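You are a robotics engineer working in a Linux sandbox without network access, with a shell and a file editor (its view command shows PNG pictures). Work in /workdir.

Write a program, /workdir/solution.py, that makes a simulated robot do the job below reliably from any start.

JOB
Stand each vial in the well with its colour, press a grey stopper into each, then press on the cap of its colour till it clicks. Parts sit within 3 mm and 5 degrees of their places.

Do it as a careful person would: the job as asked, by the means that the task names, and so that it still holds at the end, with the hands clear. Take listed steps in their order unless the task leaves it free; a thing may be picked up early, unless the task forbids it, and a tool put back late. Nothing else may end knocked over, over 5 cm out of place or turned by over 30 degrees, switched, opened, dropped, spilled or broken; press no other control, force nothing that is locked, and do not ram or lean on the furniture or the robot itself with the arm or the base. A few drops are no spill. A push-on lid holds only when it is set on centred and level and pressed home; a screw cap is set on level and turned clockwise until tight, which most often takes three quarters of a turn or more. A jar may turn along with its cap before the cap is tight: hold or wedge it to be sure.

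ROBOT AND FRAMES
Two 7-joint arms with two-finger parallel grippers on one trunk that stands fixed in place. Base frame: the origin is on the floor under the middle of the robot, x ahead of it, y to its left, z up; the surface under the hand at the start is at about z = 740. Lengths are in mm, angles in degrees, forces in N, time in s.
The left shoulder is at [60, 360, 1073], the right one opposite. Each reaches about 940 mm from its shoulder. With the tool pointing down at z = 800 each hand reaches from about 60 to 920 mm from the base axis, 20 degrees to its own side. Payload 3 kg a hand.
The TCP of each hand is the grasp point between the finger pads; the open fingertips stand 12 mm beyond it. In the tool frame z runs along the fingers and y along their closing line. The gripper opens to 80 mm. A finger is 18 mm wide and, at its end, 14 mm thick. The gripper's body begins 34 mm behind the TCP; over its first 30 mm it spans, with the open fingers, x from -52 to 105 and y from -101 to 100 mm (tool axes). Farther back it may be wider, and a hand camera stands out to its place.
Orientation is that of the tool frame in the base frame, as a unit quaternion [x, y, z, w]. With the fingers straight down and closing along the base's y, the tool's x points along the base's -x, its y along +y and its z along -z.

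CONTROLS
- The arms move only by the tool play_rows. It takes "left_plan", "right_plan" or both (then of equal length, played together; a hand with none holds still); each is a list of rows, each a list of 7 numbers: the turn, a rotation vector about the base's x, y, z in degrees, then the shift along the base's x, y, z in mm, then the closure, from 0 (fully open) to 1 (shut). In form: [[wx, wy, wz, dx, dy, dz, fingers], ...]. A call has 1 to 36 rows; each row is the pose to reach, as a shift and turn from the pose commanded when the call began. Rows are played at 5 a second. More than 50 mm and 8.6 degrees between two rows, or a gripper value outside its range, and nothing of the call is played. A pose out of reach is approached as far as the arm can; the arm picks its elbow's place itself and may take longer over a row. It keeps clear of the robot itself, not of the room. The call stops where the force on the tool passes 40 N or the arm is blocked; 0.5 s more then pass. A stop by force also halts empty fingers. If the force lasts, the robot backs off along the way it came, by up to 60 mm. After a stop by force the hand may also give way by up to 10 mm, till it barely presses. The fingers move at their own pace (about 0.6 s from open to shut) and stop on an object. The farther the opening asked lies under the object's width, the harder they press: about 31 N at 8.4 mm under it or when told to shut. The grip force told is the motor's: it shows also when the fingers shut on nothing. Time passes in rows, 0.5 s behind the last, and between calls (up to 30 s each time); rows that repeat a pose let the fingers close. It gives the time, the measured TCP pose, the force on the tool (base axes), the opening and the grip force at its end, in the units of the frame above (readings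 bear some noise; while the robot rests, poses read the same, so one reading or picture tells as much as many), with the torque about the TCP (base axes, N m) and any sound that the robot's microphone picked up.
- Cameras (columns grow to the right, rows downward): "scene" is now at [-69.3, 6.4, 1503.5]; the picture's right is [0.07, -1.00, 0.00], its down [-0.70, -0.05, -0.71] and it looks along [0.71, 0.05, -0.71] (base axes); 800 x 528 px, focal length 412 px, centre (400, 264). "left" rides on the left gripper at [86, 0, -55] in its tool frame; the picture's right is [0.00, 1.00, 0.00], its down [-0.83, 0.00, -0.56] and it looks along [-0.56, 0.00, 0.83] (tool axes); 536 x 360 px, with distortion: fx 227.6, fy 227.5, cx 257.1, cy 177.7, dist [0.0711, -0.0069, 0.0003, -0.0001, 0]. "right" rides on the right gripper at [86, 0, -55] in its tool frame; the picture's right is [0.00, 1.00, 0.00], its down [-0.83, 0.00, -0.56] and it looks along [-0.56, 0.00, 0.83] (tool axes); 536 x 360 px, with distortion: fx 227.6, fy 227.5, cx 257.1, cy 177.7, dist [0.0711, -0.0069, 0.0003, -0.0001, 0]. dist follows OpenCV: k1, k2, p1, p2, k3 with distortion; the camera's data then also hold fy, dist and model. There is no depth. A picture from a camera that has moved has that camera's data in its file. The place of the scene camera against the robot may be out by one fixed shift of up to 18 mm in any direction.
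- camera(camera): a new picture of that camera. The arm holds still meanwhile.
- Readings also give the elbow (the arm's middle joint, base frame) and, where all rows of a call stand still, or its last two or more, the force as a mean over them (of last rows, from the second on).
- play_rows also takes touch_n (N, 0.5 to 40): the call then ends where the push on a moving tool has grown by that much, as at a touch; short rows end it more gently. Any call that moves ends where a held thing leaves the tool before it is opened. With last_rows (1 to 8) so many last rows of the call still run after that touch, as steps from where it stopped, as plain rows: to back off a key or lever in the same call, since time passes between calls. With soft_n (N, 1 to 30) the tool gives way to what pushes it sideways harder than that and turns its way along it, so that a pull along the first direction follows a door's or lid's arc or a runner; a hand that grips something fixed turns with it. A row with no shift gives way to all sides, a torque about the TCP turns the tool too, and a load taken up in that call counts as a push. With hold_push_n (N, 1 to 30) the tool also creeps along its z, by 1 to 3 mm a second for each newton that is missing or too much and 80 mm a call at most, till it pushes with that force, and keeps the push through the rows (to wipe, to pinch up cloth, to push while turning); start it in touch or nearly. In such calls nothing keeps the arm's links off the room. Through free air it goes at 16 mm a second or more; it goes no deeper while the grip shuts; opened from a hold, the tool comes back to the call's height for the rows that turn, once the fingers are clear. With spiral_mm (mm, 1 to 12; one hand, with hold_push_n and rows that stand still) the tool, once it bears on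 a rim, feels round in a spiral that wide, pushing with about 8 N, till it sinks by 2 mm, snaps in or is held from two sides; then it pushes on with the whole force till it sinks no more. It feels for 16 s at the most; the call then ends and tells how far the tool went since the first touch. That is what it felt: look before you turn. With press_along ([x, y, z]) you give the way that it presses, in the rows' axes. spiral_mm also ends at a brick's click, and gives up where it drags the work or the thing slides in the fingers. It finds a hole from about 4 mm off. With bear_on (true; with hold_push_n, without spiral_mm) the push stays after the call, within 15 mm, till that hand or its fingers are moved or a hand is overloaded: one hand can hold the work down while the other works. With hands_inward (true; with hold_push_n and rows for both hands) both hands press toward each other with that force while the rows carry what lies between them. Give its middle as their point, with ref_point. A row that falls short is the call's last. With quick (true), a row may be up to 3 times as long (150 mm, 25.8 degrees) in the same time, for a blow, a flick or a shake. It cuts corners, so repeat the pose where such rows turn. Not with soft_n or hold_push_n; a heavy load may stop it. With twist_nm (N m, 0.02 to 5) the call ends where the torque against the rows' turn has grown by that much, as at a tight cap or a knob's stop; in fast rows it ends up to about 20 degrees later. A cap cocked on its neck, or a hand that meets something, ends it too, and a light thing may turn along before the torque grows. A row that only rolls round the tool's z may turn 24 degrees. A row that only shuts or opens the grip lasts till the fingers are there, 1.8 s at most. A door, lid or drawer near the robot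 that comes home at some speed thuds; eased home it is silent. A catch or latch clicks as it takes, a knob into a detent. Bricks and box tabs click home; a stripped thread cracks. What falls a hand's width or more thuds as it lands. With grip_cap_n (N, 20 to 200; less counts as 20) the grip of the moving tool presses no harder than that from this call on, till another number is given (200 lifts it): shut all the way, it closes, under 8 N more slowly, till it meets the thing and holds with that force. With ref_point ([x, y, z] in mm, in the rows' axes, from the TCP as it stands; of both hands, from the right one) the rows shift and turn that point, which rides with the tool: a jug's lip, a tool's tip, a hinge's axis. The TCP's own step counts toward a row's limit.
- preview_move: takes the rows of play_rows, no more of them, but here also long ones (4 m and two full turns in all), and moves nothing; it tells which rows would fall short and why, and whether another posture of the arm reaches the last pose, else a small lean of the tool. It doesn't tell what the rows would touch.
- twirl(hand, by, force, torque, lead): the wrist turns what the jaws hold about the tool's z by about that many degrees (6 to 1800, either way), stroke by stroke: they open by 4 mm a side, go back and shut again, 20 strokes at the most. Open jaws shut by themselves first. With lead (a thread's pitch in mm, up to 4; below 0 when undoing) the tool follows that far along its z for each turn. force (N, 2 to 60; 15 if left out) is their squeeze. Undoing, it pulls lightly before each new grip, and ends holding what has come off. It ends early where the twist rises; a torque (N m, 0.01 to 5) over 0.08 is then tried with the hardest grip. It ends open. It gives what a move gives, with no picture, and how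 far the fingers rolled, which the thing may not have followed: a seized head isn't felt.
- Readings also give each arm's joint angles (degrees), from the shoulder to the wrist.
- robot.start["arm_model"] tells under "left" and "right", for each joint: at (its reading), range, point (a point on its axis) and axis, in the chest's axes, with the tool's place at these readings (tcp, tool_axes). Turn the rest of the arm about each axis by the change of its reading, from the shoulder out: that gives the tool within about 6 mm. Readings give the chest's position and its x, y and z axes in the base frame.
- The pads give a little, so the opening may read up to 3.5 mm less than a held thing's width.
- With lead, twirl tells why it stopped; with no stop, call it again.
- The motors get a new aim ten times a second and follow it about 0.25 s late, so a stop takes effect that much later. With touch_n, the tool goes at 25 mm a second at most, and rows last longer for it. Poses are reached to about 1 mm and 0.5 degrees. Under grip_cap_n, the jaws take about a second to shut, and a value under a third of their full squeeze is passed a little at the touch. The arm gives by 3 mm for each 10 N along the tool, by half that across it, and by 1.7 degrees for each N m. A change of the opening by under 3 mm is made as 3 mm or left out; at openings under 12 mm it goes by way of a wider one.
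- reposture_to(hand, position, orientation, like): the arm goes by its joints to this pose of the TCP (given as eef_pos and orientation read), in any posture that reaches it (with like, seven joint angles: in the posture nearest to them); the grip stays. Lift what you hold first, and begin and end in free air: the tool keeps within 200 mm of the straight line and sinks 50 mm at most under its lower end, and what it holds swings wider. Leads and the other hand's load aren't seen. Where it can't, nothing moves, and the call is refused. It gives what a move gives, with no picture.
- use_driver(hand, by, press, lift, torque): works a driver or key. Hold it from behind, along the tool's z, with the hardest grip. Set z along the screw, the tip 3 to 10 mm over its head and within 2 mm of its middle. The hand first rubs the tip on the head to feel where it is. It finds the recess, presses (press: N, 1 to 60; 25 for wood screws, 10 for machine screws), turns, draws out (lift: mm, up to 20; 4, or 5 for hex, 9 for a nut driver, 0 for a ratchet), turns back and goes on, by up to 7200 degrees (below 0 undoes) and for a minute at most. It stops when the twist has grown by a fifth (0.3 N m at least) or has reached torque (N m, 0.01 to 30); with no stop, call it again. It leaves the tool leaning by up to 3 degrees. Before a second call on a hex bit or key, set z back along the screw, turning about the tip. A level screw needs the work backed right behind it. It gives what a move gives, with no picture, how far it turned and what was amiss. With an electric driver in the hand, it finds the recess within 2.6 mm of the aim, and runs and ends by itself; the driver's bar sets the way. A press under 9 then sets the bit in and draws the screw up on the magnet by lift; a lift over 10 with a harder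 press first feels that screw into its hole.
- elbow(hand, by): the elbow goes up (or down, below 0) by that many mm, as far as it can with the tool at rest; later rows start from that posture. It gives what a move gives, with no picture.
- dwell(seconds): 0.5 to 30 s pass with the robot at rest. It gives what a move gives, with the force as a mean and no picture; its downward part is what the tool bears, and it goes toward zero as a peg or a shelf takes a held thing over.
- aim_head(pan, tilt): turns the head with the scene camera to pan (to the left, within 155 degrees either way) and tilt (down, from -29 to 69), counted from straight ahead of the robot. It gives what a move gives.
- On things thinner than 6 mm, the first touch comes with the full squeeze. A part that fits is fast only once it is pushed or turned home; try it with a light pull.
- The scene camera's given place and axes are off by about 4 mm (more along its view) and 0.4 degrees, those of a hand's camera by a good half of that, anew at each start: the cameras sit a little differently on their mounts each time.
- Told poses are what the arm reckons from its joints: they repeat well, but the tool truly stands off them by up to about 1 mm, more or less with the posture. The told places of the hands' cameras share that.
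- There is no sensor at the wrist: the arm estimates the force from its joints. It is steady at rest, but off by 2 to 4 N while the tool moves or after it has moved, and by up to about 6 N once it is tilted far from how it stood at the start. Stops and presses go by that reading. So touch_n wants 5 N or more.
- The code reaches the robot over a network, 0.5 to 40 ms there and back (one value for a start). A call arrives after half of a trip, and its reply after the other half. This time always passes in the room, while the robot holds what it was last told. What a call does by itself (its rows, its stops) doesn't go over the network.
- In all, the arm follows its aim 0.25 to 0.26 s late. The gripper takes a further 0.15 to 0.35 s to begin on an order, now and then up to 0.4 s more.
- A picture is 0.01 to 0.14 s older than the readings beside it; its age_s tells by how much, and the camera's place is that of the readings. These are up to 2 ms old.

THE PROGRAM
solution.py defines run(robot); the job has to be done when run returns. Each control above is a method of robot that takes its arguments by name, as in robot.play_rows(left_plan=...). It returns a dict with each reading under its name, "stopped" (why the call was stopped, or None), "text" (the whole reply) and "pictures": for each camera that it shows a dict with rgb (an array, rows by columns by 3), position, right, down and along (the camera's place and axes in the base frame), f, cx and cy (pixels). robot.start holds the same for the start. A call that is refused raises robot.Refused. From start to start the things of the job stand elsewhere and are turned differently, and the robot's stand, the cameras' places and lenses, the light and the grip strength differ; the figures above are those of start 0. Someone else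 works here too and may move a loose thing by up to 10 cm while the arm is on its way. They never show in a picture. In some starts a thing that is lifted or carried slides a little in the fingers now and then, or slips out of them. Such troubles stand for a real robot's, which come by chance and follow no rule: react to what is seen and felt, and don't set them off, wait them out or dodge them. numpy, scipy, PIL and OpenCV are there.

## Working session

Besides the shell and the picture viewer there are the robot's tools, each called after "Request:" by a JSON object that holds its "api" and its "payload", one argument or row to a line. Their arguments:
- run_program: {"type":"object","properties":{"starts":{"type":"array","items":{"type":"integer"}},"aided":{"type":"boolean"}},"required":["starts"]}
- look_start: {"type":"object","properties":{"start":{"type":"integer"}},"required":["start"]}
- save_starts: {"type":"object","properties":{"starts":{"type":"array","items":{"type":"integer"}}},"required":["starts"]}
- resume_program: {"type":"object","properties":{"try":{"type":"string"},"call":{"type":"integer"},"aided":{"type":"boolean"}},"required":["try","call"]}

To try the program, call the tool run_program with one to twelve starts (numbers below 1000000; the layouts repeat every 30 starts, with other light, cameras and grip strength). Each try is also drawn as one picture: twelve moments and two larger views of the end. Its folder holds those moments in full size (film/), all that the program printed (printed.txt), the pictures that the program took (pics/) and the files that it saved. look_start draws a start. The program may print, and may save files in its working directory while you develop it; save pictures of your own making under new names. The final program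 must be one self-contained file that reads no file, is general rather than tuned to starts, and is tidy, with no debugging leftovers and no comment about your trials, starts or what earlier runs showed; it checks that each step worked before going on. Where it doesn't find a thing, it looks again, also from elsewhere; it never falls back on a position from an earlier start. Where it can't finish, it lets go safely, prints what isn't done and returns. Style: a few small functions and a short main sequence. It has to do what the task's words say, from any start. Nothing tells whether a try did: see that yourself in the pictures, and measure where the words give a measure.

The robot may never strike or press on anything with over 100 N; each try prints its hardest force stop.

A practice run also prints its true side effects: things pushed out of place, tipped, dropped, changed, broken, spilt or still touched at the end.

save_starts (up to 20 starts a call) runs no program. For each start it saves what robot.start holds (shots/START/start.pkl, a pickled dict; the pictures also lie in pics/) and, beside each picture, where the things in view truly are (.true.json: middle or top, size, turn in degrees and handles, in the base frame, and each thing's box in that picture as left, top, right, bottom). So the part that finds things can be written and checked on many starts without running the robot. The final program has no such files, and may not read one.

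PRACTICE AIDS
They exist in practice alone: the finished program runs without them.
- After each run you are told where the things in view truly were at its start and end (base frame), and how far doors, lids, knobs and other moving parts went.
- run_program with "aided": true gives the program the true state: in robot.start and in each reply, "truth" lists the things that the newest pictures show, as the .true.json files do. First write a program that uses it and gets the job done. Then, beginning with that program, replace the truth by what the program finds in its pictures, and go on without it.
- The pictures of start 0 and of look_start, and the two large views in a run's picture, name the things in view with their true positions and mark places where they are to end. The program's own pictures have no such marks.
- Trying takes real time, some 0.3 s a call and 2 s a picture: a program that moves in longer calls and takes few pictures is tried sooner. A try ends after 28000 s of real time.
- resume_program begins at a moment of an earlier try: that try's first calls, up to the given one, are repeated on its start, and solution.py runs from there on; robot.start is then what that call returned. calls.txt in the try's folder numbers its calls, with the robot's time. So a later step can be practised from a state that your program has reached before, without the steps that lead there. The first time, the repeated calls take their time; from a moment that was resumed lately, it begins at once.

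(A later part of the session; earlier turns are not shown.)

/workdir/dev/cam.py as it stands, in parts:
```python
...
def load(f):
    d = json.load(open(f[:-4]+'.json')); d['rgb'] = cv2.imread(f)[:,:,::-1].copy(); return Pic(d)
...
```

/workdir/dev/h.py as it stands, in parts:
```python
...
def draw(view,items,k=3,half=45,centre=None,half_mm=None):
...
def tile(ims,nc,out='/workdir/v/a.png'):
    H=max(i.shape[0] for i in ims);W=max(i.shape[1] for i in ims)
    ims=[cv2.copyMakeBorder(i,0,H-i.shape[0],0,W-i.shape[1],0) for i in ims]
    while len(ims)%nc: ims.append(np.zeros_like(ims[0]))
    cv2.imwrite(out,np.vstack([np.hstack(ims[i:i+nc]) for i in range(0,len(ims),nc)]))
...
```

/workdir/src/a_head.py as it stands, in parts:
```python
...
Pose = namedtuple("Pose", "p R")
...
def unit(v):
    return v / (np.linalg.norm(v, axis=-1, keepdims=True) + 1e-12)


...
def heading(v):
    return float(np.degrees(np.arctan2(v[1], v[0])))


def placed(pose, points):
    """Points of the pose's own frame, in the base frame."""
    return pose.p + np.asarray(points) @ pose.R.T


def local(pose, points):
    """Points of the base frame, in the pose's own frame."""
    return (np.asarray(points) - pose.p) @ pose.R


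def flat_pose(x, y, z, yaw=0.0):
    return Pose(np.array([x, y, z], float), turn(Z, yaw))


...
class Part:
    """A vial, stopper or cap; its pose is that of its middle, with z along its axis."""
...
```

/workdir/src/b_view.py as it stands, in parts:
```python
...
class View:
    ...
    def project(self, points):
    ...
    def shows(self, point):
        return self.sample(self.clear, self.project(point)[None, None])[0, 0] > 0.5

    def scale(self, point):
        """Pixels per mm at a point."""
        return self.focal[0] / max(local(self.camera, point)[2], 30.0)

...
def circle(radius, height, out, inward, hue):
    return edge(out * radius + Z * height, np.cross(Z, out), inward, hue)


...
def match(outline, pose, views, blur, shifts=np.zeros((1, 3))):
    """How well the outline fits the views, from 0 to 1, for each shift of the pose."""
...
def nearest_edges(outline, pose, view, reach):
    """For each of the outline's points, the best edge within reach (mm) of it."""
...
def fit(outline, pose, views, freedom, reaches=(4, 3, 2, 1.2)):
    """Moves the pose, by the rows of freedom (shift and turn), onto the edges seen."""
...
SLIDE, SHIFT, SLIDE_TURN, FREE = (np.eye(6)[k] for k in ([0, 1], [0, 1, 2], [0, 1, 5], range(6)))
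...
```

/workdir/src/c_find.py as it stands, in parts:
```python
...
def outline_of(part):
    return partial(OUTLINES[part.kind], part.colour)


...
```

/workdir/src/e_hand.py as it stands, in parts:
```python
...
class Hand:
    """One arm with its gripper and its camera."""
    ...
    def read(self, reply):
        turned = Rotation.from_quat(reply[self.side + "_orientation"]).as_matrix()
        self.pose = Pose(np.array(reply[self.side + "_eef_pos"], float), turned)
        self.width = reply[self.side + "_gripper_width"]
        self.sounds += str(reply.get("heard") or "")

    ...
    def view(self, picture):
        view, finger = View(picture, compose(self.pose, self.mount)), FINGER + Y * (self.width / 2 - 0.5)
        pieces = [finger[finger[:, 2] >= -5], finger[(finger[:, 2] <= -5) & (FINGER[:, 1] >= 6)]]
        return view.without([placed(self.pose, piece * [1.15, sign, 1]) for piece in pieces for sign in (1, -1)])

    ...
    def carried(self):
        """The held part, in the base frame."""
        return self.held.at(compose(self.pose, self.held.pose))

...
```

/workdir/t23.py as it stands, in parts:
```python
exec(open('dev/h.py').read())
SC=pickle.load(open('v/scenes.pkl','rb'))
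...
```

```bash
cd /workdir; cat >> dev/h.py <<'E'
def loadrun(path):
    V=[]
    for i,d in enumerate(pickle.load(open(f'/workdir/runs/{path}/log.pkl','rb'))):
        h=Hand.__new__(Hand); h.pose=Pose(*d['pose']); h.mount=Pose(*d['mount']); h.width=d['width']; h.side=d['side']
        h.held=d['held'] and Part(d['held'][0],d['held'][1],Pose(*d['held'][2]))
        v=h.view(d['pic']); v.hand=h; v.truth=d['truth']; v.i=i; v.raw=d['pic']['rgb']; v.d=d; V.append(v)
    return V
def tpart(v,part):
    nm = {"vial": part.colour + " label vial", "cap": part.colour + " vial cap", "stopper": "vial stopper"}[part.kind]
    c = [t for t in v.truth if t["name"] == nm]
    return min(c, key=lambda t: np.linalg.norm(part.pose.p - t["centre"])) if c else None
E
cat > t24.py <<'E'
exec(open('dev/h.py').read())
V=loadrun('010_start5'); ims=[]
for v in V:
    if v.hand.held and v.hand.held.kind=='stopper':
        p=v.hand.carried(); t=tpart(v,p); print(v.i,p.pose.p,t)
        im=draw(v,[],k=3,half=70,centre=v.hand.pose.p); cv2.putText(im,str(v.i),(5,20),0,.6,(0,255,255),1); ims.append(im)
tile(ims[:9],3)
E
python t24.py
```

```text
14 [630.14  64.8  903.2 ] {'name': 'vial stopper', 'centre': [630.0, 64.0, 903.0], 'size': [31.0, 31.0, 13.0], 'yaw': 95.0, 'tilt': 0, 'foot_top_z': [896.0, 910.0]}
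16 [623.44 143.   903.5 ] {'name': 'vial stopper', 'centre': [624.0, 143.0, 902.0], 'size': [31.0, 31.0, 13.0], 'yaw': -170.0, 'tilt': 0, 'foot_top_z': [895.0, 908.0]}
17 [624.04 142.1  903.77] {'name': 'vial stopper', 'centre': [620.0, 142.0, 902.0], 'size': [31.0, 31.0, 13.0], 'yaw': -19.0, 'tilt': 21, 'foot_top_z': [889.0, 914.0]}
18 [622.22 142.31 903.76] {'name': 'vial stopper', 'centre': [622.0, 139.0, 901.0], 'size': [31.0, 31.0, 13.0], 'yaw': -18.0, 'tilt': 35, 'foot_top_z': [885.0, 916.0]}
19 [623.14 141.87 903.29] {'name': 'vial stopper', 'centre': [611.0, 146.0, 905.0], 'size': [31.0, 31.0, 13.0], 'yaw': -18.0, 'tilt': 37, 'foot_top_z': [889.0, 921.0]}
27 [617.36 220.54 903.6 ] {'name': 'vial stopper', 'centre': [617.0, 220.0, 904.0], 'size': [31.0, 31.0, 13.0], 'yaw': 15.0, 'tilt': 0, 'foot_top_z': [897.0, 910.0]}
28 [616.82 220.84 904.11] {'name': 'vial stopper', 'centre': [613.0, 217.0, 906.0], 'size': [31.0, 31.0, 13.0], 'yaw': 31.0, 'tilt': 2, 'foot_top_z': [899.0, 914.0]}
29 [617.73 221.21 904.23] {'name': 'vial stopper', 'centre': [614.0, 217.0, 906.0], 'size': [31.0, 31.0, 13.0], 'yaw': 31.0, 'tilt': 2, 'foot_top_z': [899.0, 913.0]}
30 [617.34 220.52 902.49] {'name': 'vial stopper', 'centre': [614.0, 217.0, 905.0], 'size': [31.0, 31.0, 13.0], 'yaw': 31.0, 'tilt': 2, 'foot_top_z': [898.0, 912.0]}
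31 [617.66 221.33 904.21] {'name': 'vial stopper', 'centre': [614.0, 217.0, 907.0], 'size': [31.0, 31.0, 13.0], 'yaw': 31.0, 'tilt': 2, 'foot_top_z': [900.0, 914.0]}
32 [570.59 -91.36 808.  ] {'name': 'vial stopper', 'centre': [567.0, -94.0, 812.0], 'size': [31.0, 31.0, 13.0], 'yaw': 15.0, 'tilt': 18, 'foot_top_z': [800.0, 823.0]}
40 [616.04 220.29 904.3 ] {'name': 'vial stopper', 'centre': [616.0, 219.0, 904.0], 'size': [31.0, 31.0, 13.0], 'yaw': 0.0, 'tilt': 0, 'foot_top_z': [898.0, 911.0]}
```

View /workdir/v/a.png

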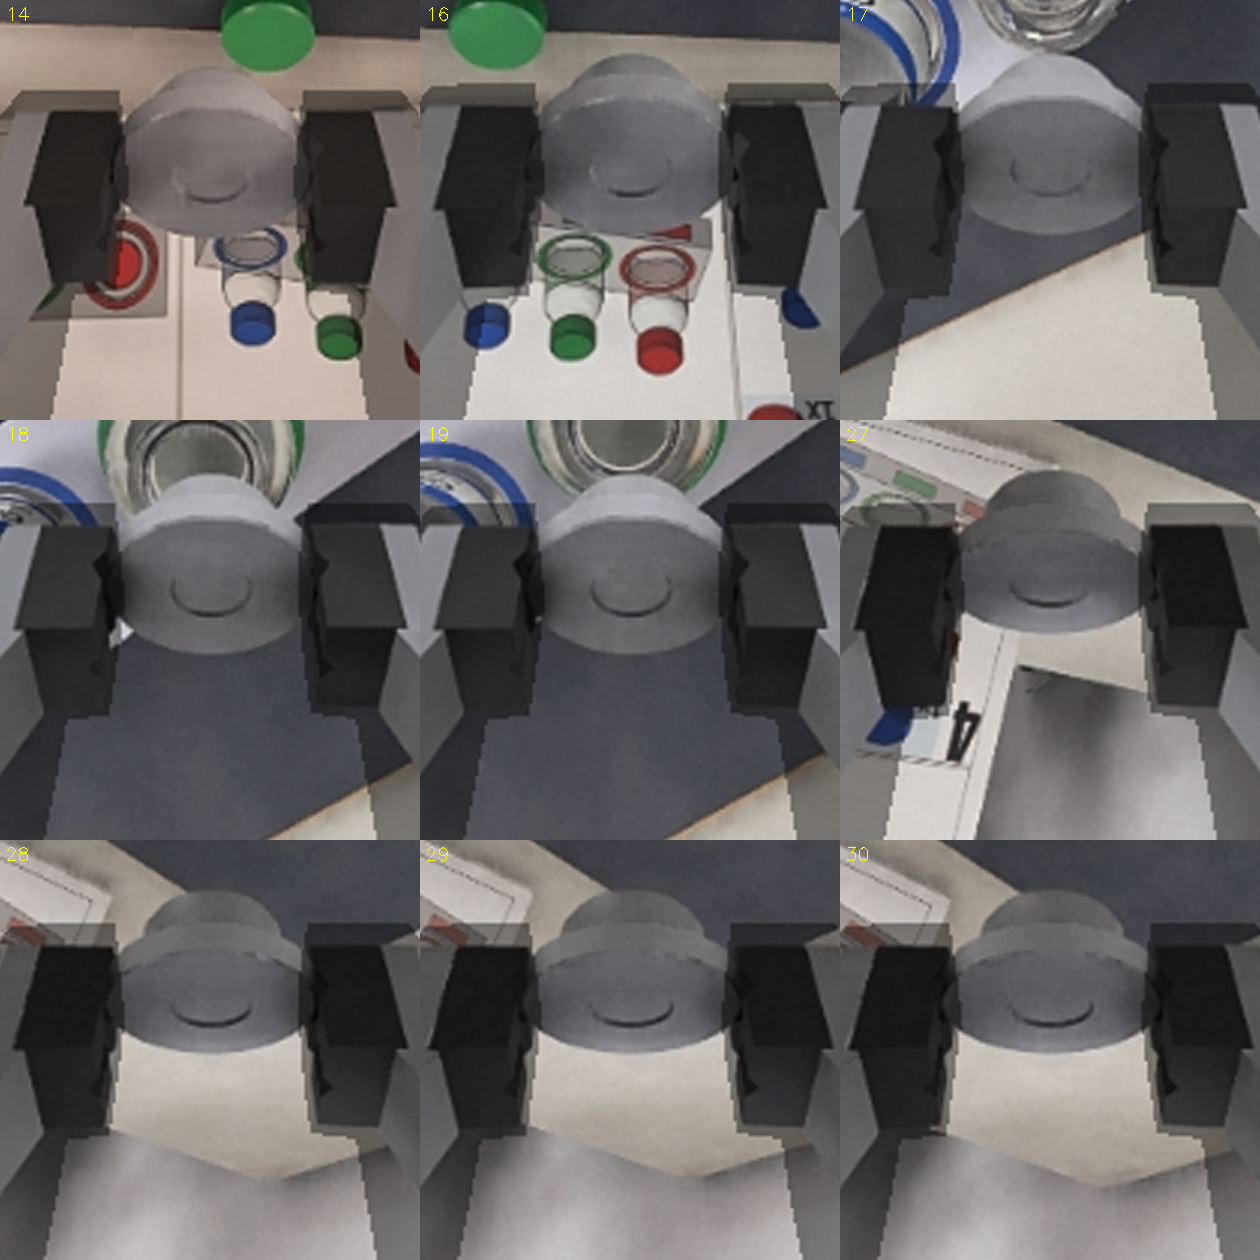

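```bash
cd /workdir; cat > t24.py <<'E'
exec(open('dev/h.py').read())
V=loadrun('010_start5'); ims=[]
for i in (14,16,27,40):
    v=V[i]; p=v.hand.carried(); print(local(v.hand.pose,p.pose.p), local(v.hand.pose,v.camera.p))
    v.clear[:]=1
    im=draw(v,[(outline_of(p),p.pose)],k=7,half=42,centre=v.hand.pose.p+v.hand.pose.R[:,2]*8); cv2.putText(im,str(v.i),(5,20),0,.6,(0,255,255),1); ims.append(im)
tile(ims[:9],2)
E
python t24.py
```

```text
[-0.2 -0.  11.1] [ 86.46   1.14 -57.72]
[ 0.16 -0.   10.4 ] [ 84.22   1.08 -53.39]
[ 1.39  0.   12.24] [ 84.22   1.08 -53.39]
[-0.35 -0.   11.1 ] [ 86.46   1.14 -57.72]
```

View /workdir/v/a.png

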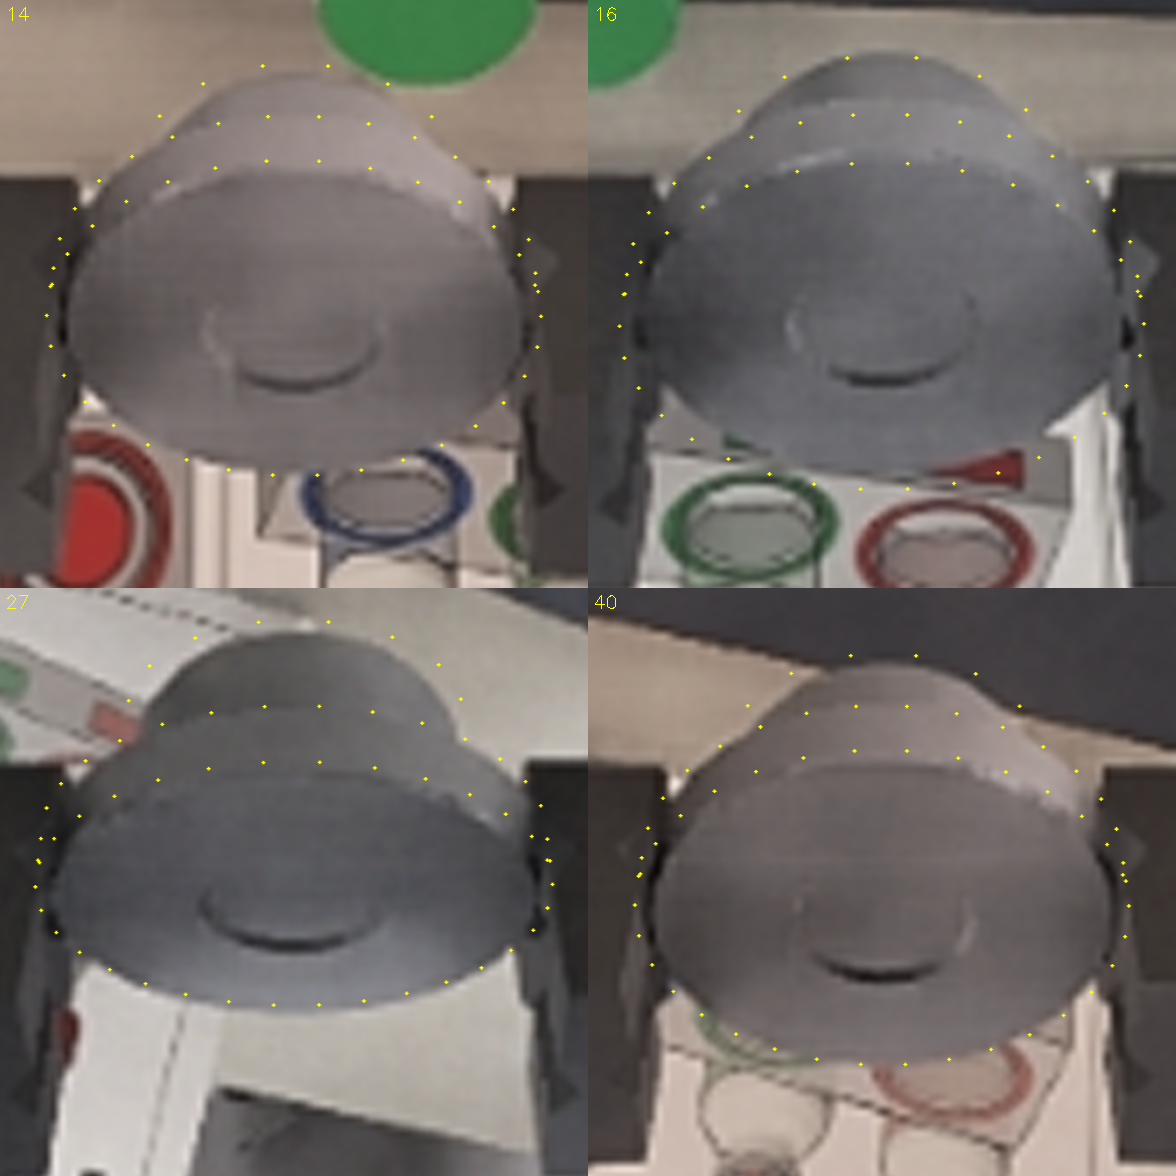

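```bash
cd /workdir; grep -n -B4 -A3 "slipped" runs/010_start5/printed.txt | cut -c1-400; sed -n 185,200p runs/010_start5/calls.txt
```

```text
279-372 play r n5 [ 693.1 -158.5  887.9] l10 y120 w53.3 off[ 0.5  0.1 -0.1] F[ 1.7  0.8 -1.2] j[  -7   37   26   98   -8   51 -100]   
280-378 play r n25 [ 692.3 -159.5  766.1] l10 y120 w53.3 off[-0.3 -0.9  0. ] F[ 2.4  0.5 -0.9] j[  -4   50   23   96  -12   41 -100] {'touch_n': 9}  
281-379 play r n2 [ 692.5 -159.5  766.2] l10 y120 w37.4 off[0.2 0.  0.1] F[ 2.4  0.1 -1.2] j[  -4   50   23   96  -12   41 -100]   
282-380 play r n7 [ 692.2 -159.4  840.8] l10 y120 w0.0 off[ -0.3   0.1 -47.2] F[ 2.5  0.8 -0.5] j[  -7   41   26   98  -10   47 -100]   stopped in row 5 (right hand): the held thing left the tool; the commanded pose is now the measured one
283:the blue cap slipped out of the fingers
284-381 play l n1 [ 400.   499.8 1040.1] l0 y-0 w0.0 off[ 0.1 -0.4  0.2] F[ 1.6 -0.5  2.4] j[ -3 -32 -18 153 -11  58 -13]   
285-382 play r n2 [ 692.4 -159.5  888. ] l10 y120 w0.0 off[ 0.2 -0.1  0. ] F[ 2.6  2.5 -2.2] j[  -8   37   27   98   -8   51 -100]   
286-385 play l n11 [469.3 259.8 960.3] l5 y0 w79.9 off[-0.7 -0.2  0.3] F[-0.3  0.7  2.8] j[ 10 -14   4 154  -1  35  15]   
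--
301-409 play r n5 [ 692.9 -160.5  887.7] l10 y120 w52.6 off[-0.4 -1.2 -0.3] F[ 2.9  0.8 -1.3] j[-18  41  39  98 -19  53 -94]   
302-415 play r n25 [ 693.6 -158.2  765.7] l10 y120 w52.6 off[ 0.3  1.1 -0.4] F[-0.2  0.7 -0.6] j[-13  54  32  95 -24  43 -93] {'touch_n': 9}  
303-416 play r n2 [ 693.7 -158.7  765.7] l10 y120 w37.8 off[ 0.1 -0.5  0. ] F[-0.1  0.8 -0.5] j[-13  54  32  95 -24  43 -93]   
304-418 play r n7 [ 693.3 -159.4  863.6] l10 y120 w0.0 off[ -0.4  -0.7 -24.4] F[ 0.7  1.3 -2.3] j[-17  43  38  98 -19  50 -94]   stopped in row 6 (right hand): the held thing left the tool; the commanded pose is now the measured one
305:the blue cap slipped out of the fingers
306-419 play l n1 [ 400.3  499.6 1040. ] l0 y0 w79.9 off[ 0.2 -0.4  0. ] F[-2.   0.6  0.4] j[ -5 -31 -16 153 -10  58 -14]   
307-420 play r n1 [ 692.6 -159.1  887.4] l10 y120 w0.0 off[-0.7  0.3 -0.6] F[ 0.8  1.5 -0.9] j[-18  41  39  98 -18  52 -94]   
308-422 play l n11 [469.8 260.3 959.8] l5 y0 w79.9 off[-0.2  0.3 -0.2] F[ 0.5 -0.4  2.3] j[  9 -14   6 154   0  35  14]   
--
323-445 play r n5 [ 695. -162.  888.] l10 y120 w52.6 off[ 0.3 -1.3  0. ] F[ 2.   1.6 -0.5] j[-27  48  51  96 -32  57 -87]   
324-451 play r n25 [ 694.2 -160.4  765.8] l10 y120 w52.6 off[-0.5  0.3 -0.3] F[ 2.7  2.  -0.5] j[-22  60  44  94 -38  48 -85] {'touch_n': 9}  
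325-452 play r n2 [ 694.3 -160.3  765.8] l10 y120 w37.4 off[0.1 0.1 0. ] F[ 2.6  1.7 -0.5] j[-22  60  44  94 -38  48 -85]   
326-454 play r n7 [ 693.8 -160.4  845.3] l10 y120 w0.0 off[ -0.5  -0.1 -42.7] F[ 2.8  0.8 -0.2] j[-25  52  48  96 -34  53 -86]   stopped in row 5 (right hand): the held thing left the tool; the commanded pose is now the measured one
327:the blue cap slipped out of the fingers
328-454 play l n1 [ 399.6  500.8 1040. ] l0 y-0 w79.9 off[-0.1  0.1  0.1] F[-0.2  0.4  2. ] j[ -8 -31 -14 153  -8  57 -16]   
329-455 play r n2 [ 693.6 -160.   887.9] l10 y120 w0.0 off[-0.2  0.4 -0.1] F[ 2.8  1.1 -1.1] j[-27  48  51  96 -31  56 -87]   
330-458 play l n11 [469.9 259.5 960. ] l5 y0 w79.9 off[-0.1 -0.5  0. ] F[-0.5  1.7  1.2] j[  6 -14   9 153   2  35  13]   
185 349.6 s camera
186 351.8 s play_rows
187 354.7 s play_rows
188 356.4 s play_rows
189 357.3 s play_rows
190 358.6 s play_rows
191 359.3 s play_rows
192 363.4 s play_rows
193 364.3 s play_rows
194 370.2 s play_rows
195 370.2 s camera
196 372.1 s play_rows
197 377.6 s play_rows
198 378.9 s play_rows
199 380.3 s play_rows
200 381.0 s play_rows
```

```bash
cd /workdir; cat > t25.py <<'E'
exec(open('dev/h.py').read())
V=loadrun('010_start5')
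# joint fit of circles
def circ(r,z,a0,a1,n,eye):
    a=np.radians(heading(eye)+np.linspace(a0,a1,n)); out=np.c_[np.cos(a),np.sin(a),0*a]
    return circle(r,z,out,-out,'any')
E={'far':(14.6,6.3,115,245),'crease':(14.6,6.3,-55,55),'under':(15.5,2.0,-60,60),'plug':(10,-6.5,-50,50),'dimple':(5.5,6.3,130,230)}
obs=[]; poses={}
for i in (14,16,27,40):
    v=V[i]; p=v.hand.carried().pose; poses[i]=p
for it in range(3):
    obs=[]
    for i,p in poses.items():
        v=V[i]
        for k,(r,z,a0,a1) in E.items():
            pts,found,nrm,w=nearest_edges(lambda eye:circ(r,z,a0,a1,15,eye),p,v,1.6 if it==0 else 0.8)
            obs.append((i,k,unit(pts*[1,1,0]),found,nrm,w))
    keys=list(E); I=list(poses); P0={i:V[i].hand.carried().pose for i in I}
    def unpack(x):
        return {k:(x[2*j],x[2*j+1]) for j,k in enumerate(keys)},{i:Pose(P0[i].p+V[i].hand.pose.R@x[10+3*j:13+3*j],P0[i].R) for j,i in enumerate(I)}
    def res(x):
        S,P=unpack(x); out=[]
        for i,k,o,f,n,w in obs: out.append(((V[i].project(placed(P[i],o*S[k][0]+Z*S[k][1]))-f)*n).sum(1)*np.sqrt(w))
        out+= [x[10:]/0.6*0.4, [(S['under'][0]-15.5)*3,(S['plug'][1]+6.5)*1,(S['dimple'][1]-S['far'][1])*1,(S['crease'][1]-S['far'][1])*.3]]
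        return np.concatenate(out)
    x=least_squares(res,np.r_[[e for k in keys for e in E[k][:2]],np.zeros(12)],loss='soft_l1',f_scale=.3).x
    S,poses=unpack(x); print(S,x[10:].reshape(-1,3),np.median(np.abs(res(x))))
    E={k:(*S[k],*E[k][2:]) for k in keys}
ims=[]
for i,p in poses.items():
    v=V[i]; v.clear[:]=1
    ims.append(draw(v,[(lambda eye:np.vstack([circ(*e,15,eye) for e in E.values()]),p)],k=7,half=42,centre=v.hand.pose.p+v.hand.pose.R[:,2]*8))
    print(i,[ (k,round(float(w.mean()),2)) for j,k,o,f,n,w in obs if j==i])
tile(ims,2)
E
python t25.py
```

```text
{'far': (np.float64(13.761807661717933), np.float64(6.786741188304385)), 'crease': (np.float64(13.779034977962509), np.float64(5.196593116393579)), 'under': (np.float64(14.238433202499307), np.float64(1.1098279218385179)), 'plug': (np.float64(8.960436649302743), np.float64(-7.263248688413055)), 'dimple': (np.float64(5.127698445597475), np.float64(6.817863054956985))} [[ 0.09  0.1   0.27]
 [ 0.2   0.03  1.08]
 [-0.96  0.1   0.58]
 [ 0.74  0.14 -0.39]] 0.1783768189285869
{'far': (np.float64(13.904440277048886), np.float64(6.66920658834722)), 'crease': (np.float64(14.36677688400953), np.float64(5.660207937551165)), 'under': (np.float64(14.492348715716346), np.float64(1.4057550485602703)), 'plug': (np.float64(8.921508452231313), np.float64(-7.289189123051585)), 'dimple': (np.float64(5.375723515828239), np.float64(6.6824049457256))} [[ 0.15  0.07  0.16]
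 [ 0.16  0.03  1.18]
 [-0.91  0.1   0.53]
 [ 0.54  0.13 -0.23]] 0.15361088216477892
{'far': (np.float64(13.806020359886586), np.float64(6.724722556328885)), 'crease': (np.float64(14.23907828817555), np.float64(5.552524683953899)), 'under': (np.float64(14.47930916093984), np.float64(1.3902037454584975)), 'plug': (np.float64(8.867741243823009), np.float64(-7.341755644532818)), 'dimple': (np.float64(5.268391925826544), np.float64(6.756327712865606))} [[ 0.1   0.06  0.18]
 [ 0.23  0.06  1.13]
 [-1.03  0.1   0.64]
 [ 0.59  0.15 -0.28]] 0.14841642157819152
14 [('far', 0.57), ('crease', 0.54), ('under', 0.49), ('plug', 0.62), ('dimple', 0.64)]
16 [('far', 0.77), ('crease', 0.34), ('under', 0.5), ('plug', 0.87), ('dimple', 0.67)]
27 [('far', 0.95), ('crease', 0.3), ('under', 0.42), ('plug', 0.97), ('dimple', 0.94)]
40 [('far', 0.82), ('crease', 0.52), ('under', 0.61), ('plug', 0.9), ('dimple', 0.81)]
```

View /workdir/v/a.png

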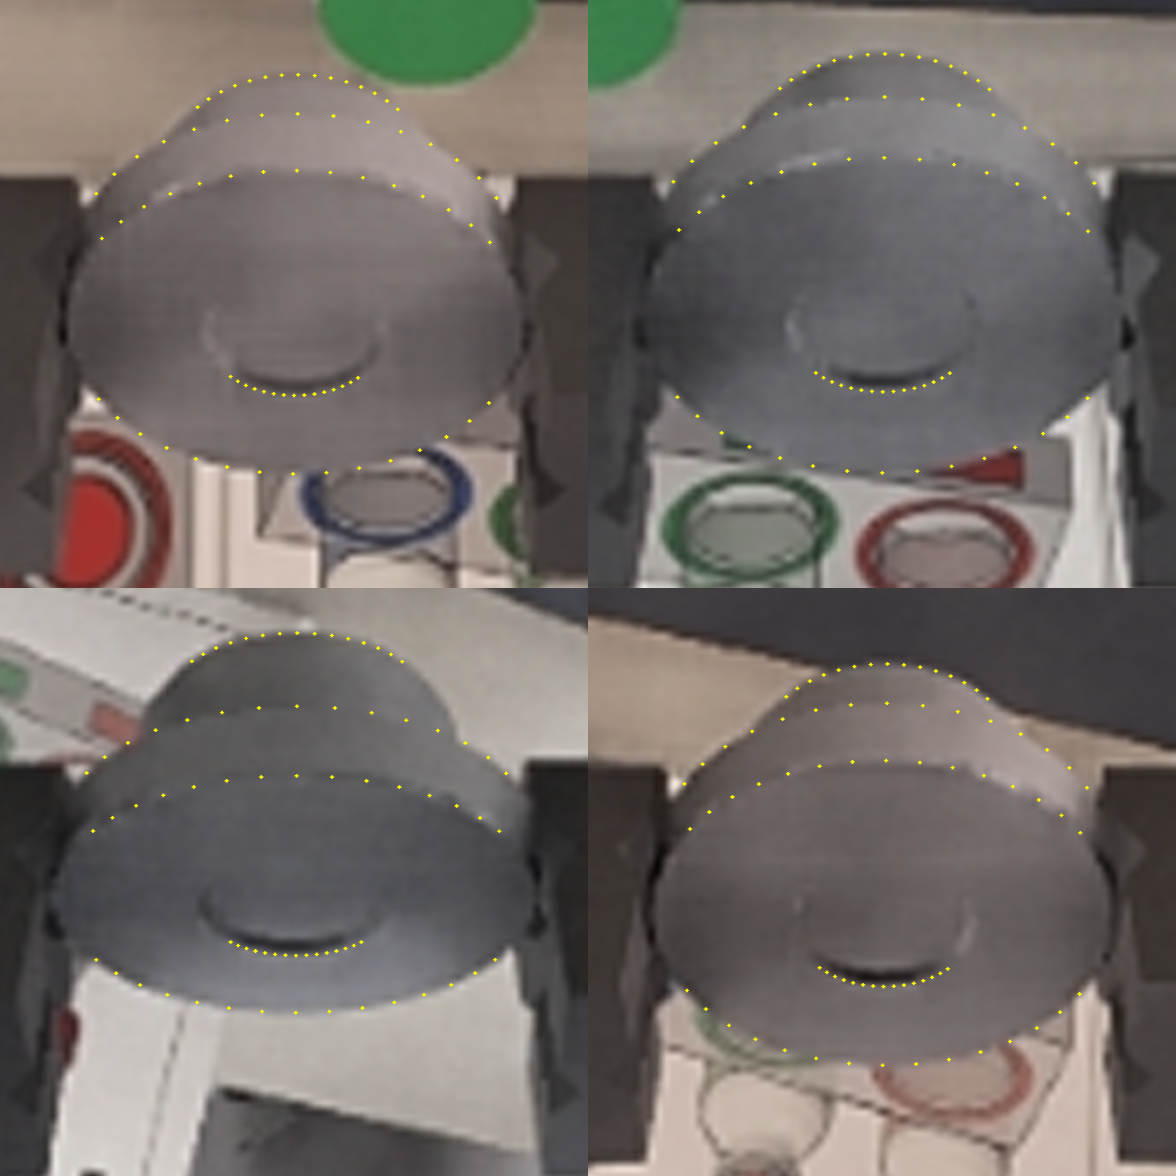

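```bash
cd /workdir; cat > t26.py <<'E'
exec(open('dev/h.py').read())
V=loadrun('010_start5')
for v in V:
    if v.hand.held and v.i not in (17,18,19,28,29,30,31,32):
        p=v.hand.carried(); x,y,z=v.hand.pose.R.T; o=outline_of(p); s=''
        for sy in (1,.98,.96,.94,.92,.9):
            def oo(eye):
                e=o(eye); e[:,:2]*=[1,sy,1]; return e
            q=fit(oo,p.pose,[v],np.array([np.r_[x,0*X],np.r_[y,0*X]]),(1.5,1,.8))
            s+=' %.2f'%match(oo,q,[v],0.3)[0]
        print(v.i,p,v.hand.width,s)
ims=[]
for v in V:
    if v.hand.held and v.hand.held.kind!='stopper':
        p=v.hand.carried(); v.clear[:]=1
        ims.append(draw(v,[(outline_of(p),p.pose)],k=3.6,half=58,centre=v.hand.pose.p+v.hand.pose.R[:,2]*(8 if p.kind=='cap' else 35)))
tile(ims,3)
E
python t26.py
```

```text
7 blue vial 31.7  0.70 0.71 0.65 0.58 0.60 0.57
10 red vial 30.6  0.83 0.79 0.75 0.75 0.75 0.72
12 green vial 31.3  0.81 0.77 0.72 0.71 0.71 0.64
14 grey stopper 28.1  0.28 0.30 0.28 0.31 0.31 0.30
16 grey stopper 28.1  0.23 0.24 0.26 0.28 0.33 0.35
27 grey stopper 28.1  0.48 0.51 0.52 0.56 0.54 0.52
40 grey stopper 28.1  0.49 0.49 0.50 0.51 0.47 0.47
42 red cap 38.2  0.85 0.86 0.86 0.85 0.81 0.75
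65 blue cap 37.4  0.75 0.69 0.65 0.61 0.56 0.48
67 green cap 38.9  0.83 0.83 0.81 0.78 0.71 0.63
```

View /workdir/v/a.png

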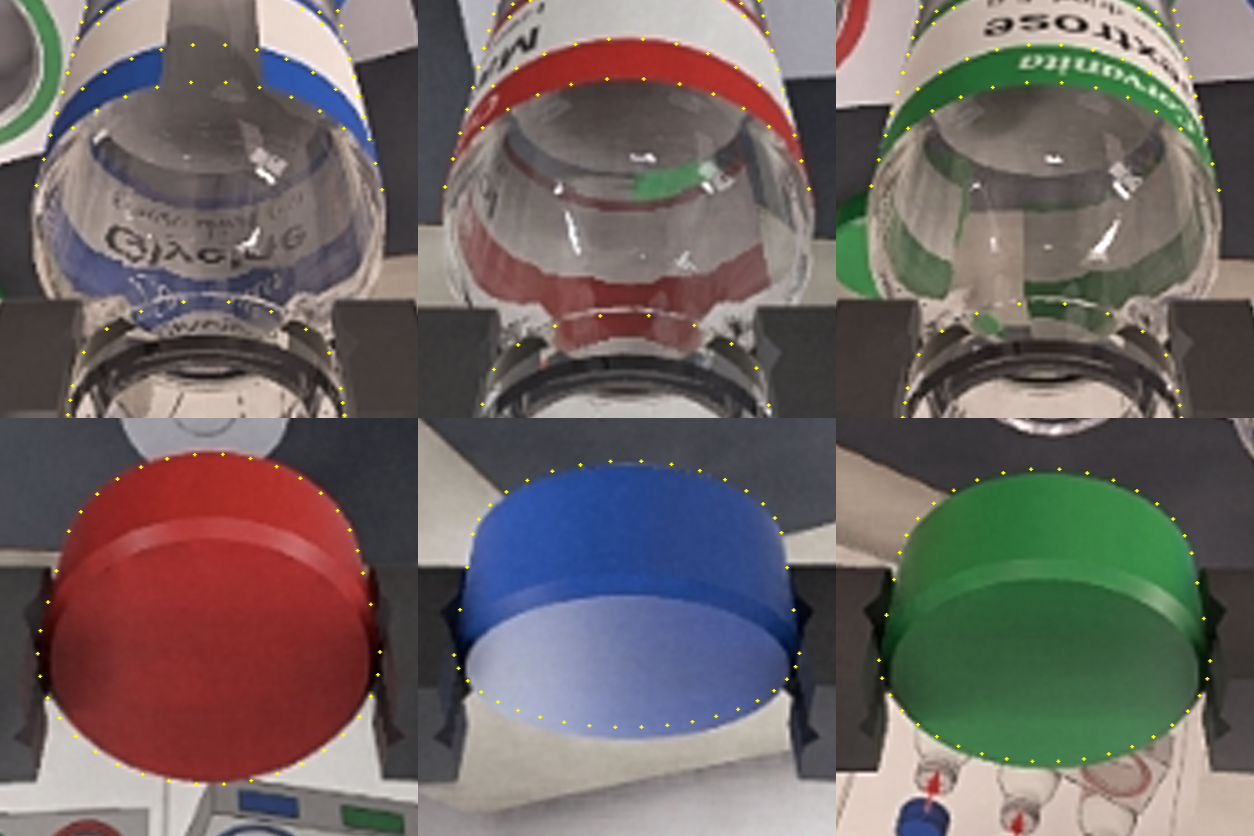

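```bash
cd /workdir; cat > t27.py <<'E'
exec(open('dev/h.py').read())
V=loadrun('010_start5'); ims=[]
for v in V:
    for t in v.truth:
        if t['name']=='vial stopper' and t['tilt']<2:
            p=Part('stopper','grey',flat_pose(*t['centre'][:2],755.5 if t['centre'][2]<760 else 847.2))
            if 0.95<v.scale(p.pose.p)<1.8 and v.shows(p.pose.p) and not (v.hand.held and v.hand.held.kind=='stopper' and np.linalg.norm(p.pose.p[:2]-v.hand.pose.p[:2])<15):
                o=outline_of(p); q=fit(o,p.pose,[v],SLIDE); s=''
                for k in (1.03,1,.97,.94,.91):
                    def oo(eye):
                        e=o(eye); e[:,:2]*=[k,k,1]; return e
                    s+=' %.2f'%match(oo,fit(oo,q,[v],SLIDE,(1,1)),[v],0.3)[0]
                print(v.i,t['centre'],'%.2f'%v.scale(p.pose.p),s)
                ims.append((v.scale(p.pose.p),draw(v,[(o,q)],k=7,half=22,half_mm=22)))
ims.sort(key=lambda p:-p[0]); tile([i for _,i in ims[:12]],4)
E
python t27.py
```

```text
10 [573.0, -67.0, 755.0] 1.29  0.88 0.90 0.90 0.67 0.55
13 [573.0, -67.0, 755.0] 1.11  0.91 0.91 0.91 0.89 0.72
14 [637.0, -166.0, 755.0] 0.99  0.81 0.82 0.80 0.80 0.75
15 [637.0, -166.0, 755.0] 1.42  0.88 0.91 0.90 0.71 0.50
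15 [710.0, -280.0, 755.0] 1.13  0.90 0.91 0.91 0.86 0.70
16 [629.0, 64.0, 847.0] 1.52  0.65 0.72 0.78 0.73 0.48
17 [629.0, 64.0, 847.0] 1.59  0.73 0.89 0.88 0.63 0.54
18 [629.0, 64.0, 847.0] 1.46  0.71 0.82 0.84 0.68 0.59
19 [629.0, 64.0, 847.0] 1.41  0.73 0.84 0.87 0.70 0.60
24 [629.0, 64.0, 847.0] 0.97  0.75 0.84 0.86 0.84 0.65
25 [629.0, 64.0, 847.0] 0.95  0.65 0.77 0.76 0.73 0.63
26 [629.0, 64.0, 847.0] 1.23  0.62 0.59 0.58 0.56 0.47
26 [537.0, 182.0, 755.0] 1.22  0.90 0.90 0.90 0.86 0.69
32 [637.0, -166.0, 755.0] 1.41  0.87 0.88 0.88 0.73 0.60
37 [629.0, 64.0, 847.0] 0.98  0.78 0.85 0.87 0.83 0.65
39 [637.0, -166.0, 755.0] 1.11  0.91 0.91 0.91 0.90 0.71
39 [565.0, -95.0, 755.0] 1.29  0.90 0.91 0.91 0.77 0.62
41 [565.0, -95.0, 755.0] 1.19  0.90 0.90 0.90 0.75 0.62
42 [629.0, 64.0, 847.0] 1.48  0.52 0.62 0.63 0.58 0.58
42 [617.0, 220.0, 847.0] 1.53  0.63 0.70 0.66 0.64 0.56
42 [565.0, -95.0, 755.0] 1.08  0.90 0.91 0.90 0.79 0.58
46 [617.0, 220.0, 847.0] 1.06  0.52 0.70 0.72 0.60 0.49
48 [630.0, 65.0, 847.0] 0.97  0.47 0.47 0.47 0.47 0.46
48 [617.0, 220.0, 847.0] 1.05  0.64 0.77 0.79 0.75 0.65
53 [617.0, 220.0, 847.0] 1.07  0.52 0.65 0.72 0.62 0.49
55 [630.0, 65.0, 847.0] 0.97  0.49 0.46 0.44 0.42 0.40
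55 [617.0, 220.0, 847.0] 1.04  0.68 0.78 0.79 0.72 0.64
60 [617.0, 220.0, 847.0] 1.08  0.49 0.71 0.74 0.65 0.51
62 [630.0, 65.0, 847.0] 0.97  0.43 0.40 0.40 0.39 0.38
62 [617.0, 220.0, 847.0] 1.05  0.70 0.77 0.78 0.70 0.61
65 [617.0, 220.0, 847.0] 1.63  0.72 0.76 0.77 0.66 0.46
67 [630.0, 65.0, 847.0] 1.71  0.30 0.30 0.29 0.28 0.27
67 [617.0, 219.0, 847.0] 1.34  0.24 0.17 0.10 0.09 0.10
```

View /workdir/v/a.png

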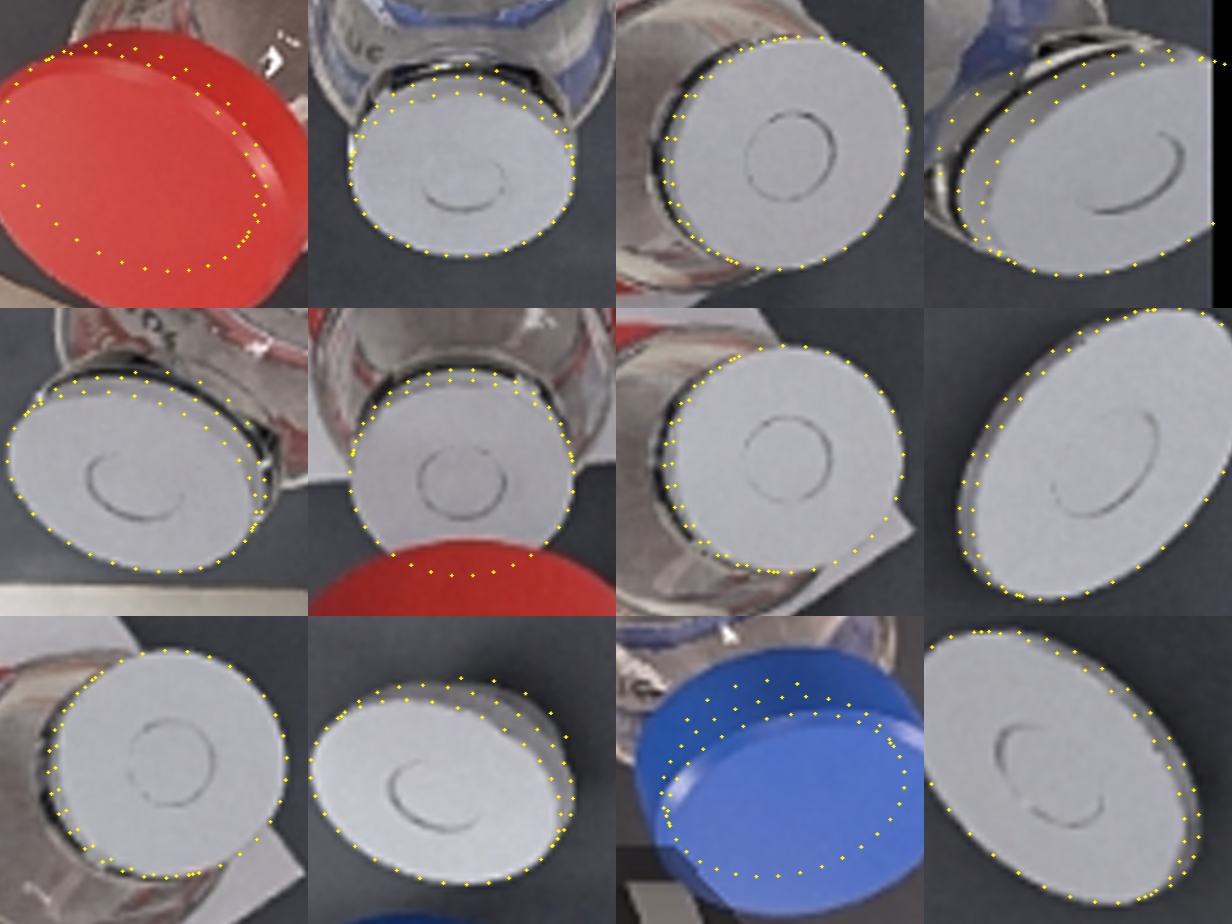

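```bash
cd /workdir; cat > t25.py <<'E'
exec(open('dev/h.py').read())
V=loadrun('010_start5')
def circ(r,z,a0,a1,n,eye,sy=1):
    a=np.radians(heading(eye)+np.linspace(a0,a1,n)); out=np.c_[np.cos(a),np.sin(a),0*a]
    e=circle(r,z,out,-out,'any'); e[:,:2]*=[1,sy,1]; return e
A={'far':(115,245),'crease':(-55,55),'under':(-60,60),'plug':(-45,45)}
items=[(i,V[i].hand.carried().pose,1) for i in (14,16,27,40)]
for v in V:
    for t in v.truth:
        if t['name']=='vial stopper' and t['tilt']<2 and t['centre'][2]<760:
            p=Part('stopper','grey',flat_pose(*t['centre'][:2],755.5))
            if 1.05<v.scale(p.pose.p)<1.8 and v.shows(p.pose.p): items.append((v.i,fit(outline_of(p),p.pose,[v],SLIDE),0))
print(len(items))
x=np.r_[15.3,6,15.3,5.6,15.3,2,10,-6.5,.93,np.zeros(3*len(items))]
def unpack(x):
    return {k:(x[2*j],x[2*j+1]) for j,k in enumerate(A)},[Pose(p.p+(V[i].hand.pose.R if h else np.eye(3))@x[9+3*j:12+3*j],p.R) for j,(i,p,h) in enumerate(items)]
for it in range(4):
    S,P=unpack(x); obs=[]
    for j,(i,_,h) in enumerate(items):
        for k in A:
            if k=='plug' and not h: continue
            a=A[k] if h or k!='far' else (90,270)
            pts,found,nrm,w=nearest_edges(lambda eye:circ(*S[k],*a,15,eye,x[8] if h else 1),P[j],V[i],1.2 if it==0 else 0.8)
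            obs.append((j,i,h,k,unit(pts*[1,1/x[8] if h else 1,0]),found,nrm,w))
    def res(x):
        S,P=unpack(x); out=[]
        for j,i,h,k,o,f,n,w in obs: out.append(((V[i].project(placed(P[j],o*S[k][0]*[1,x[8] if h else 1,1]+Z*S[k][1]))-f)*n).sum(1)*np.sqrt(w))
        out+= [x[9:]/0.6*0.4,x[9+12:][2::3]*3, [(S['plug'][1]+6.5)*3]]
        return np.concatenate(out)
    x=least_squares(res,x,loss='soft_l1',f_scale=.3).x
    print(x[:9],np.median(np.abs(res(x))))
print(x[9:].reshape(-1,3))
for k in A:
    for h in (0,1):
        r=[((V[i].project(placed(P[j],o*S[kk][0]*[1,x[8] if hh else 1,1]+Z*S[kk][1]))-f)*n).sum(1) for j,i,hh,kk,o,f,n,w in obs if kk==k and hh==h]
        if r: print(k,h,np.median(r,0))
E
python t25.py
```

```text
14
[15.36  5.75 15.92  6.65 14.82  1.11 10.05 -6.54  0.94] 0.18798388820427825
[15.37  5.82 16.05  7.02 14.77  1.22  9.77 -6.61  0.95] 0.194785958374452
[15.38  5.78 16.1   7.05 14.78  1.22  9.85 -6.58  0.95] 0.19809893653298757
[15.38  5.79 16.1   7.08 14.77  1.24  9.8  -6.59  0.95] 0.19505678345417676
[[-0.18  0.08  0.36]
 [-0.08  0.07  1.31]
 [ 0.01  0.13 -0.31]
 [ 0.13  0.03  0.07]
 [-0.07  0.19  0.02]
 [-0.1   0.06 -0.02]
 [-0.   -0.15 -0.01]
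 [-0.19  0.12 -0.02]
 [-0.26  0.18  0.  ]
 [-0.34 -0.06 -0.01]
 [-0.13  0.06 -0.01]
 [ 0.06 -0.15 -0.  ]
 [ 0.16 -0.07 -0.01]
 [-0.05  0.25  0.01]]
far 0 [-0.1  -0.06 -0.04  0.02  0.03 -0.14 -0.12  0.28 -0.01 -0.01  0.    0.05 -0.05  0.04  0.05]
far 1 [-0.59  0.03  1.08 -0.14 -0.08  0.11  0.11  0.04  0.04  0.16 -0.16 -0.33 -0.63 -0.03 -0.28]
crease 0 [-0.32 -0.09 -0.19 -0.    0.1   0.1   0.31  0.21  0.49  0.06 -0.12  0.2   0.3  -0.04 -0.15]
crease 1 [-1.07 -0.79 -0.36 -0.05  0.1   0.69  0.02 -0.39 -0.36  0.02 -0.45 -0.56 -0.16 -0.49 -1.01]
under 0 [ 0.1   0.03 -0.22 -0.14 -0.03  0.06 -0.13  0.18 -0.2   0.06  0.04 -0.07 -0.22 -0.11  0.07]
under 1 [ 0.19 -0.03 -0.17  0.32  0.67 -0.85 -0.74 -1.02 -0.77 -0.45 -0.31  0.43  0.08 -0.04  0.26]
plug 1 [-0.15  0.04  0.11  0.2  -0.17  0.21 -0.1  -0.05  0.    0.09  0.01  0.02 -0.07 -0.11 -0.17]
```

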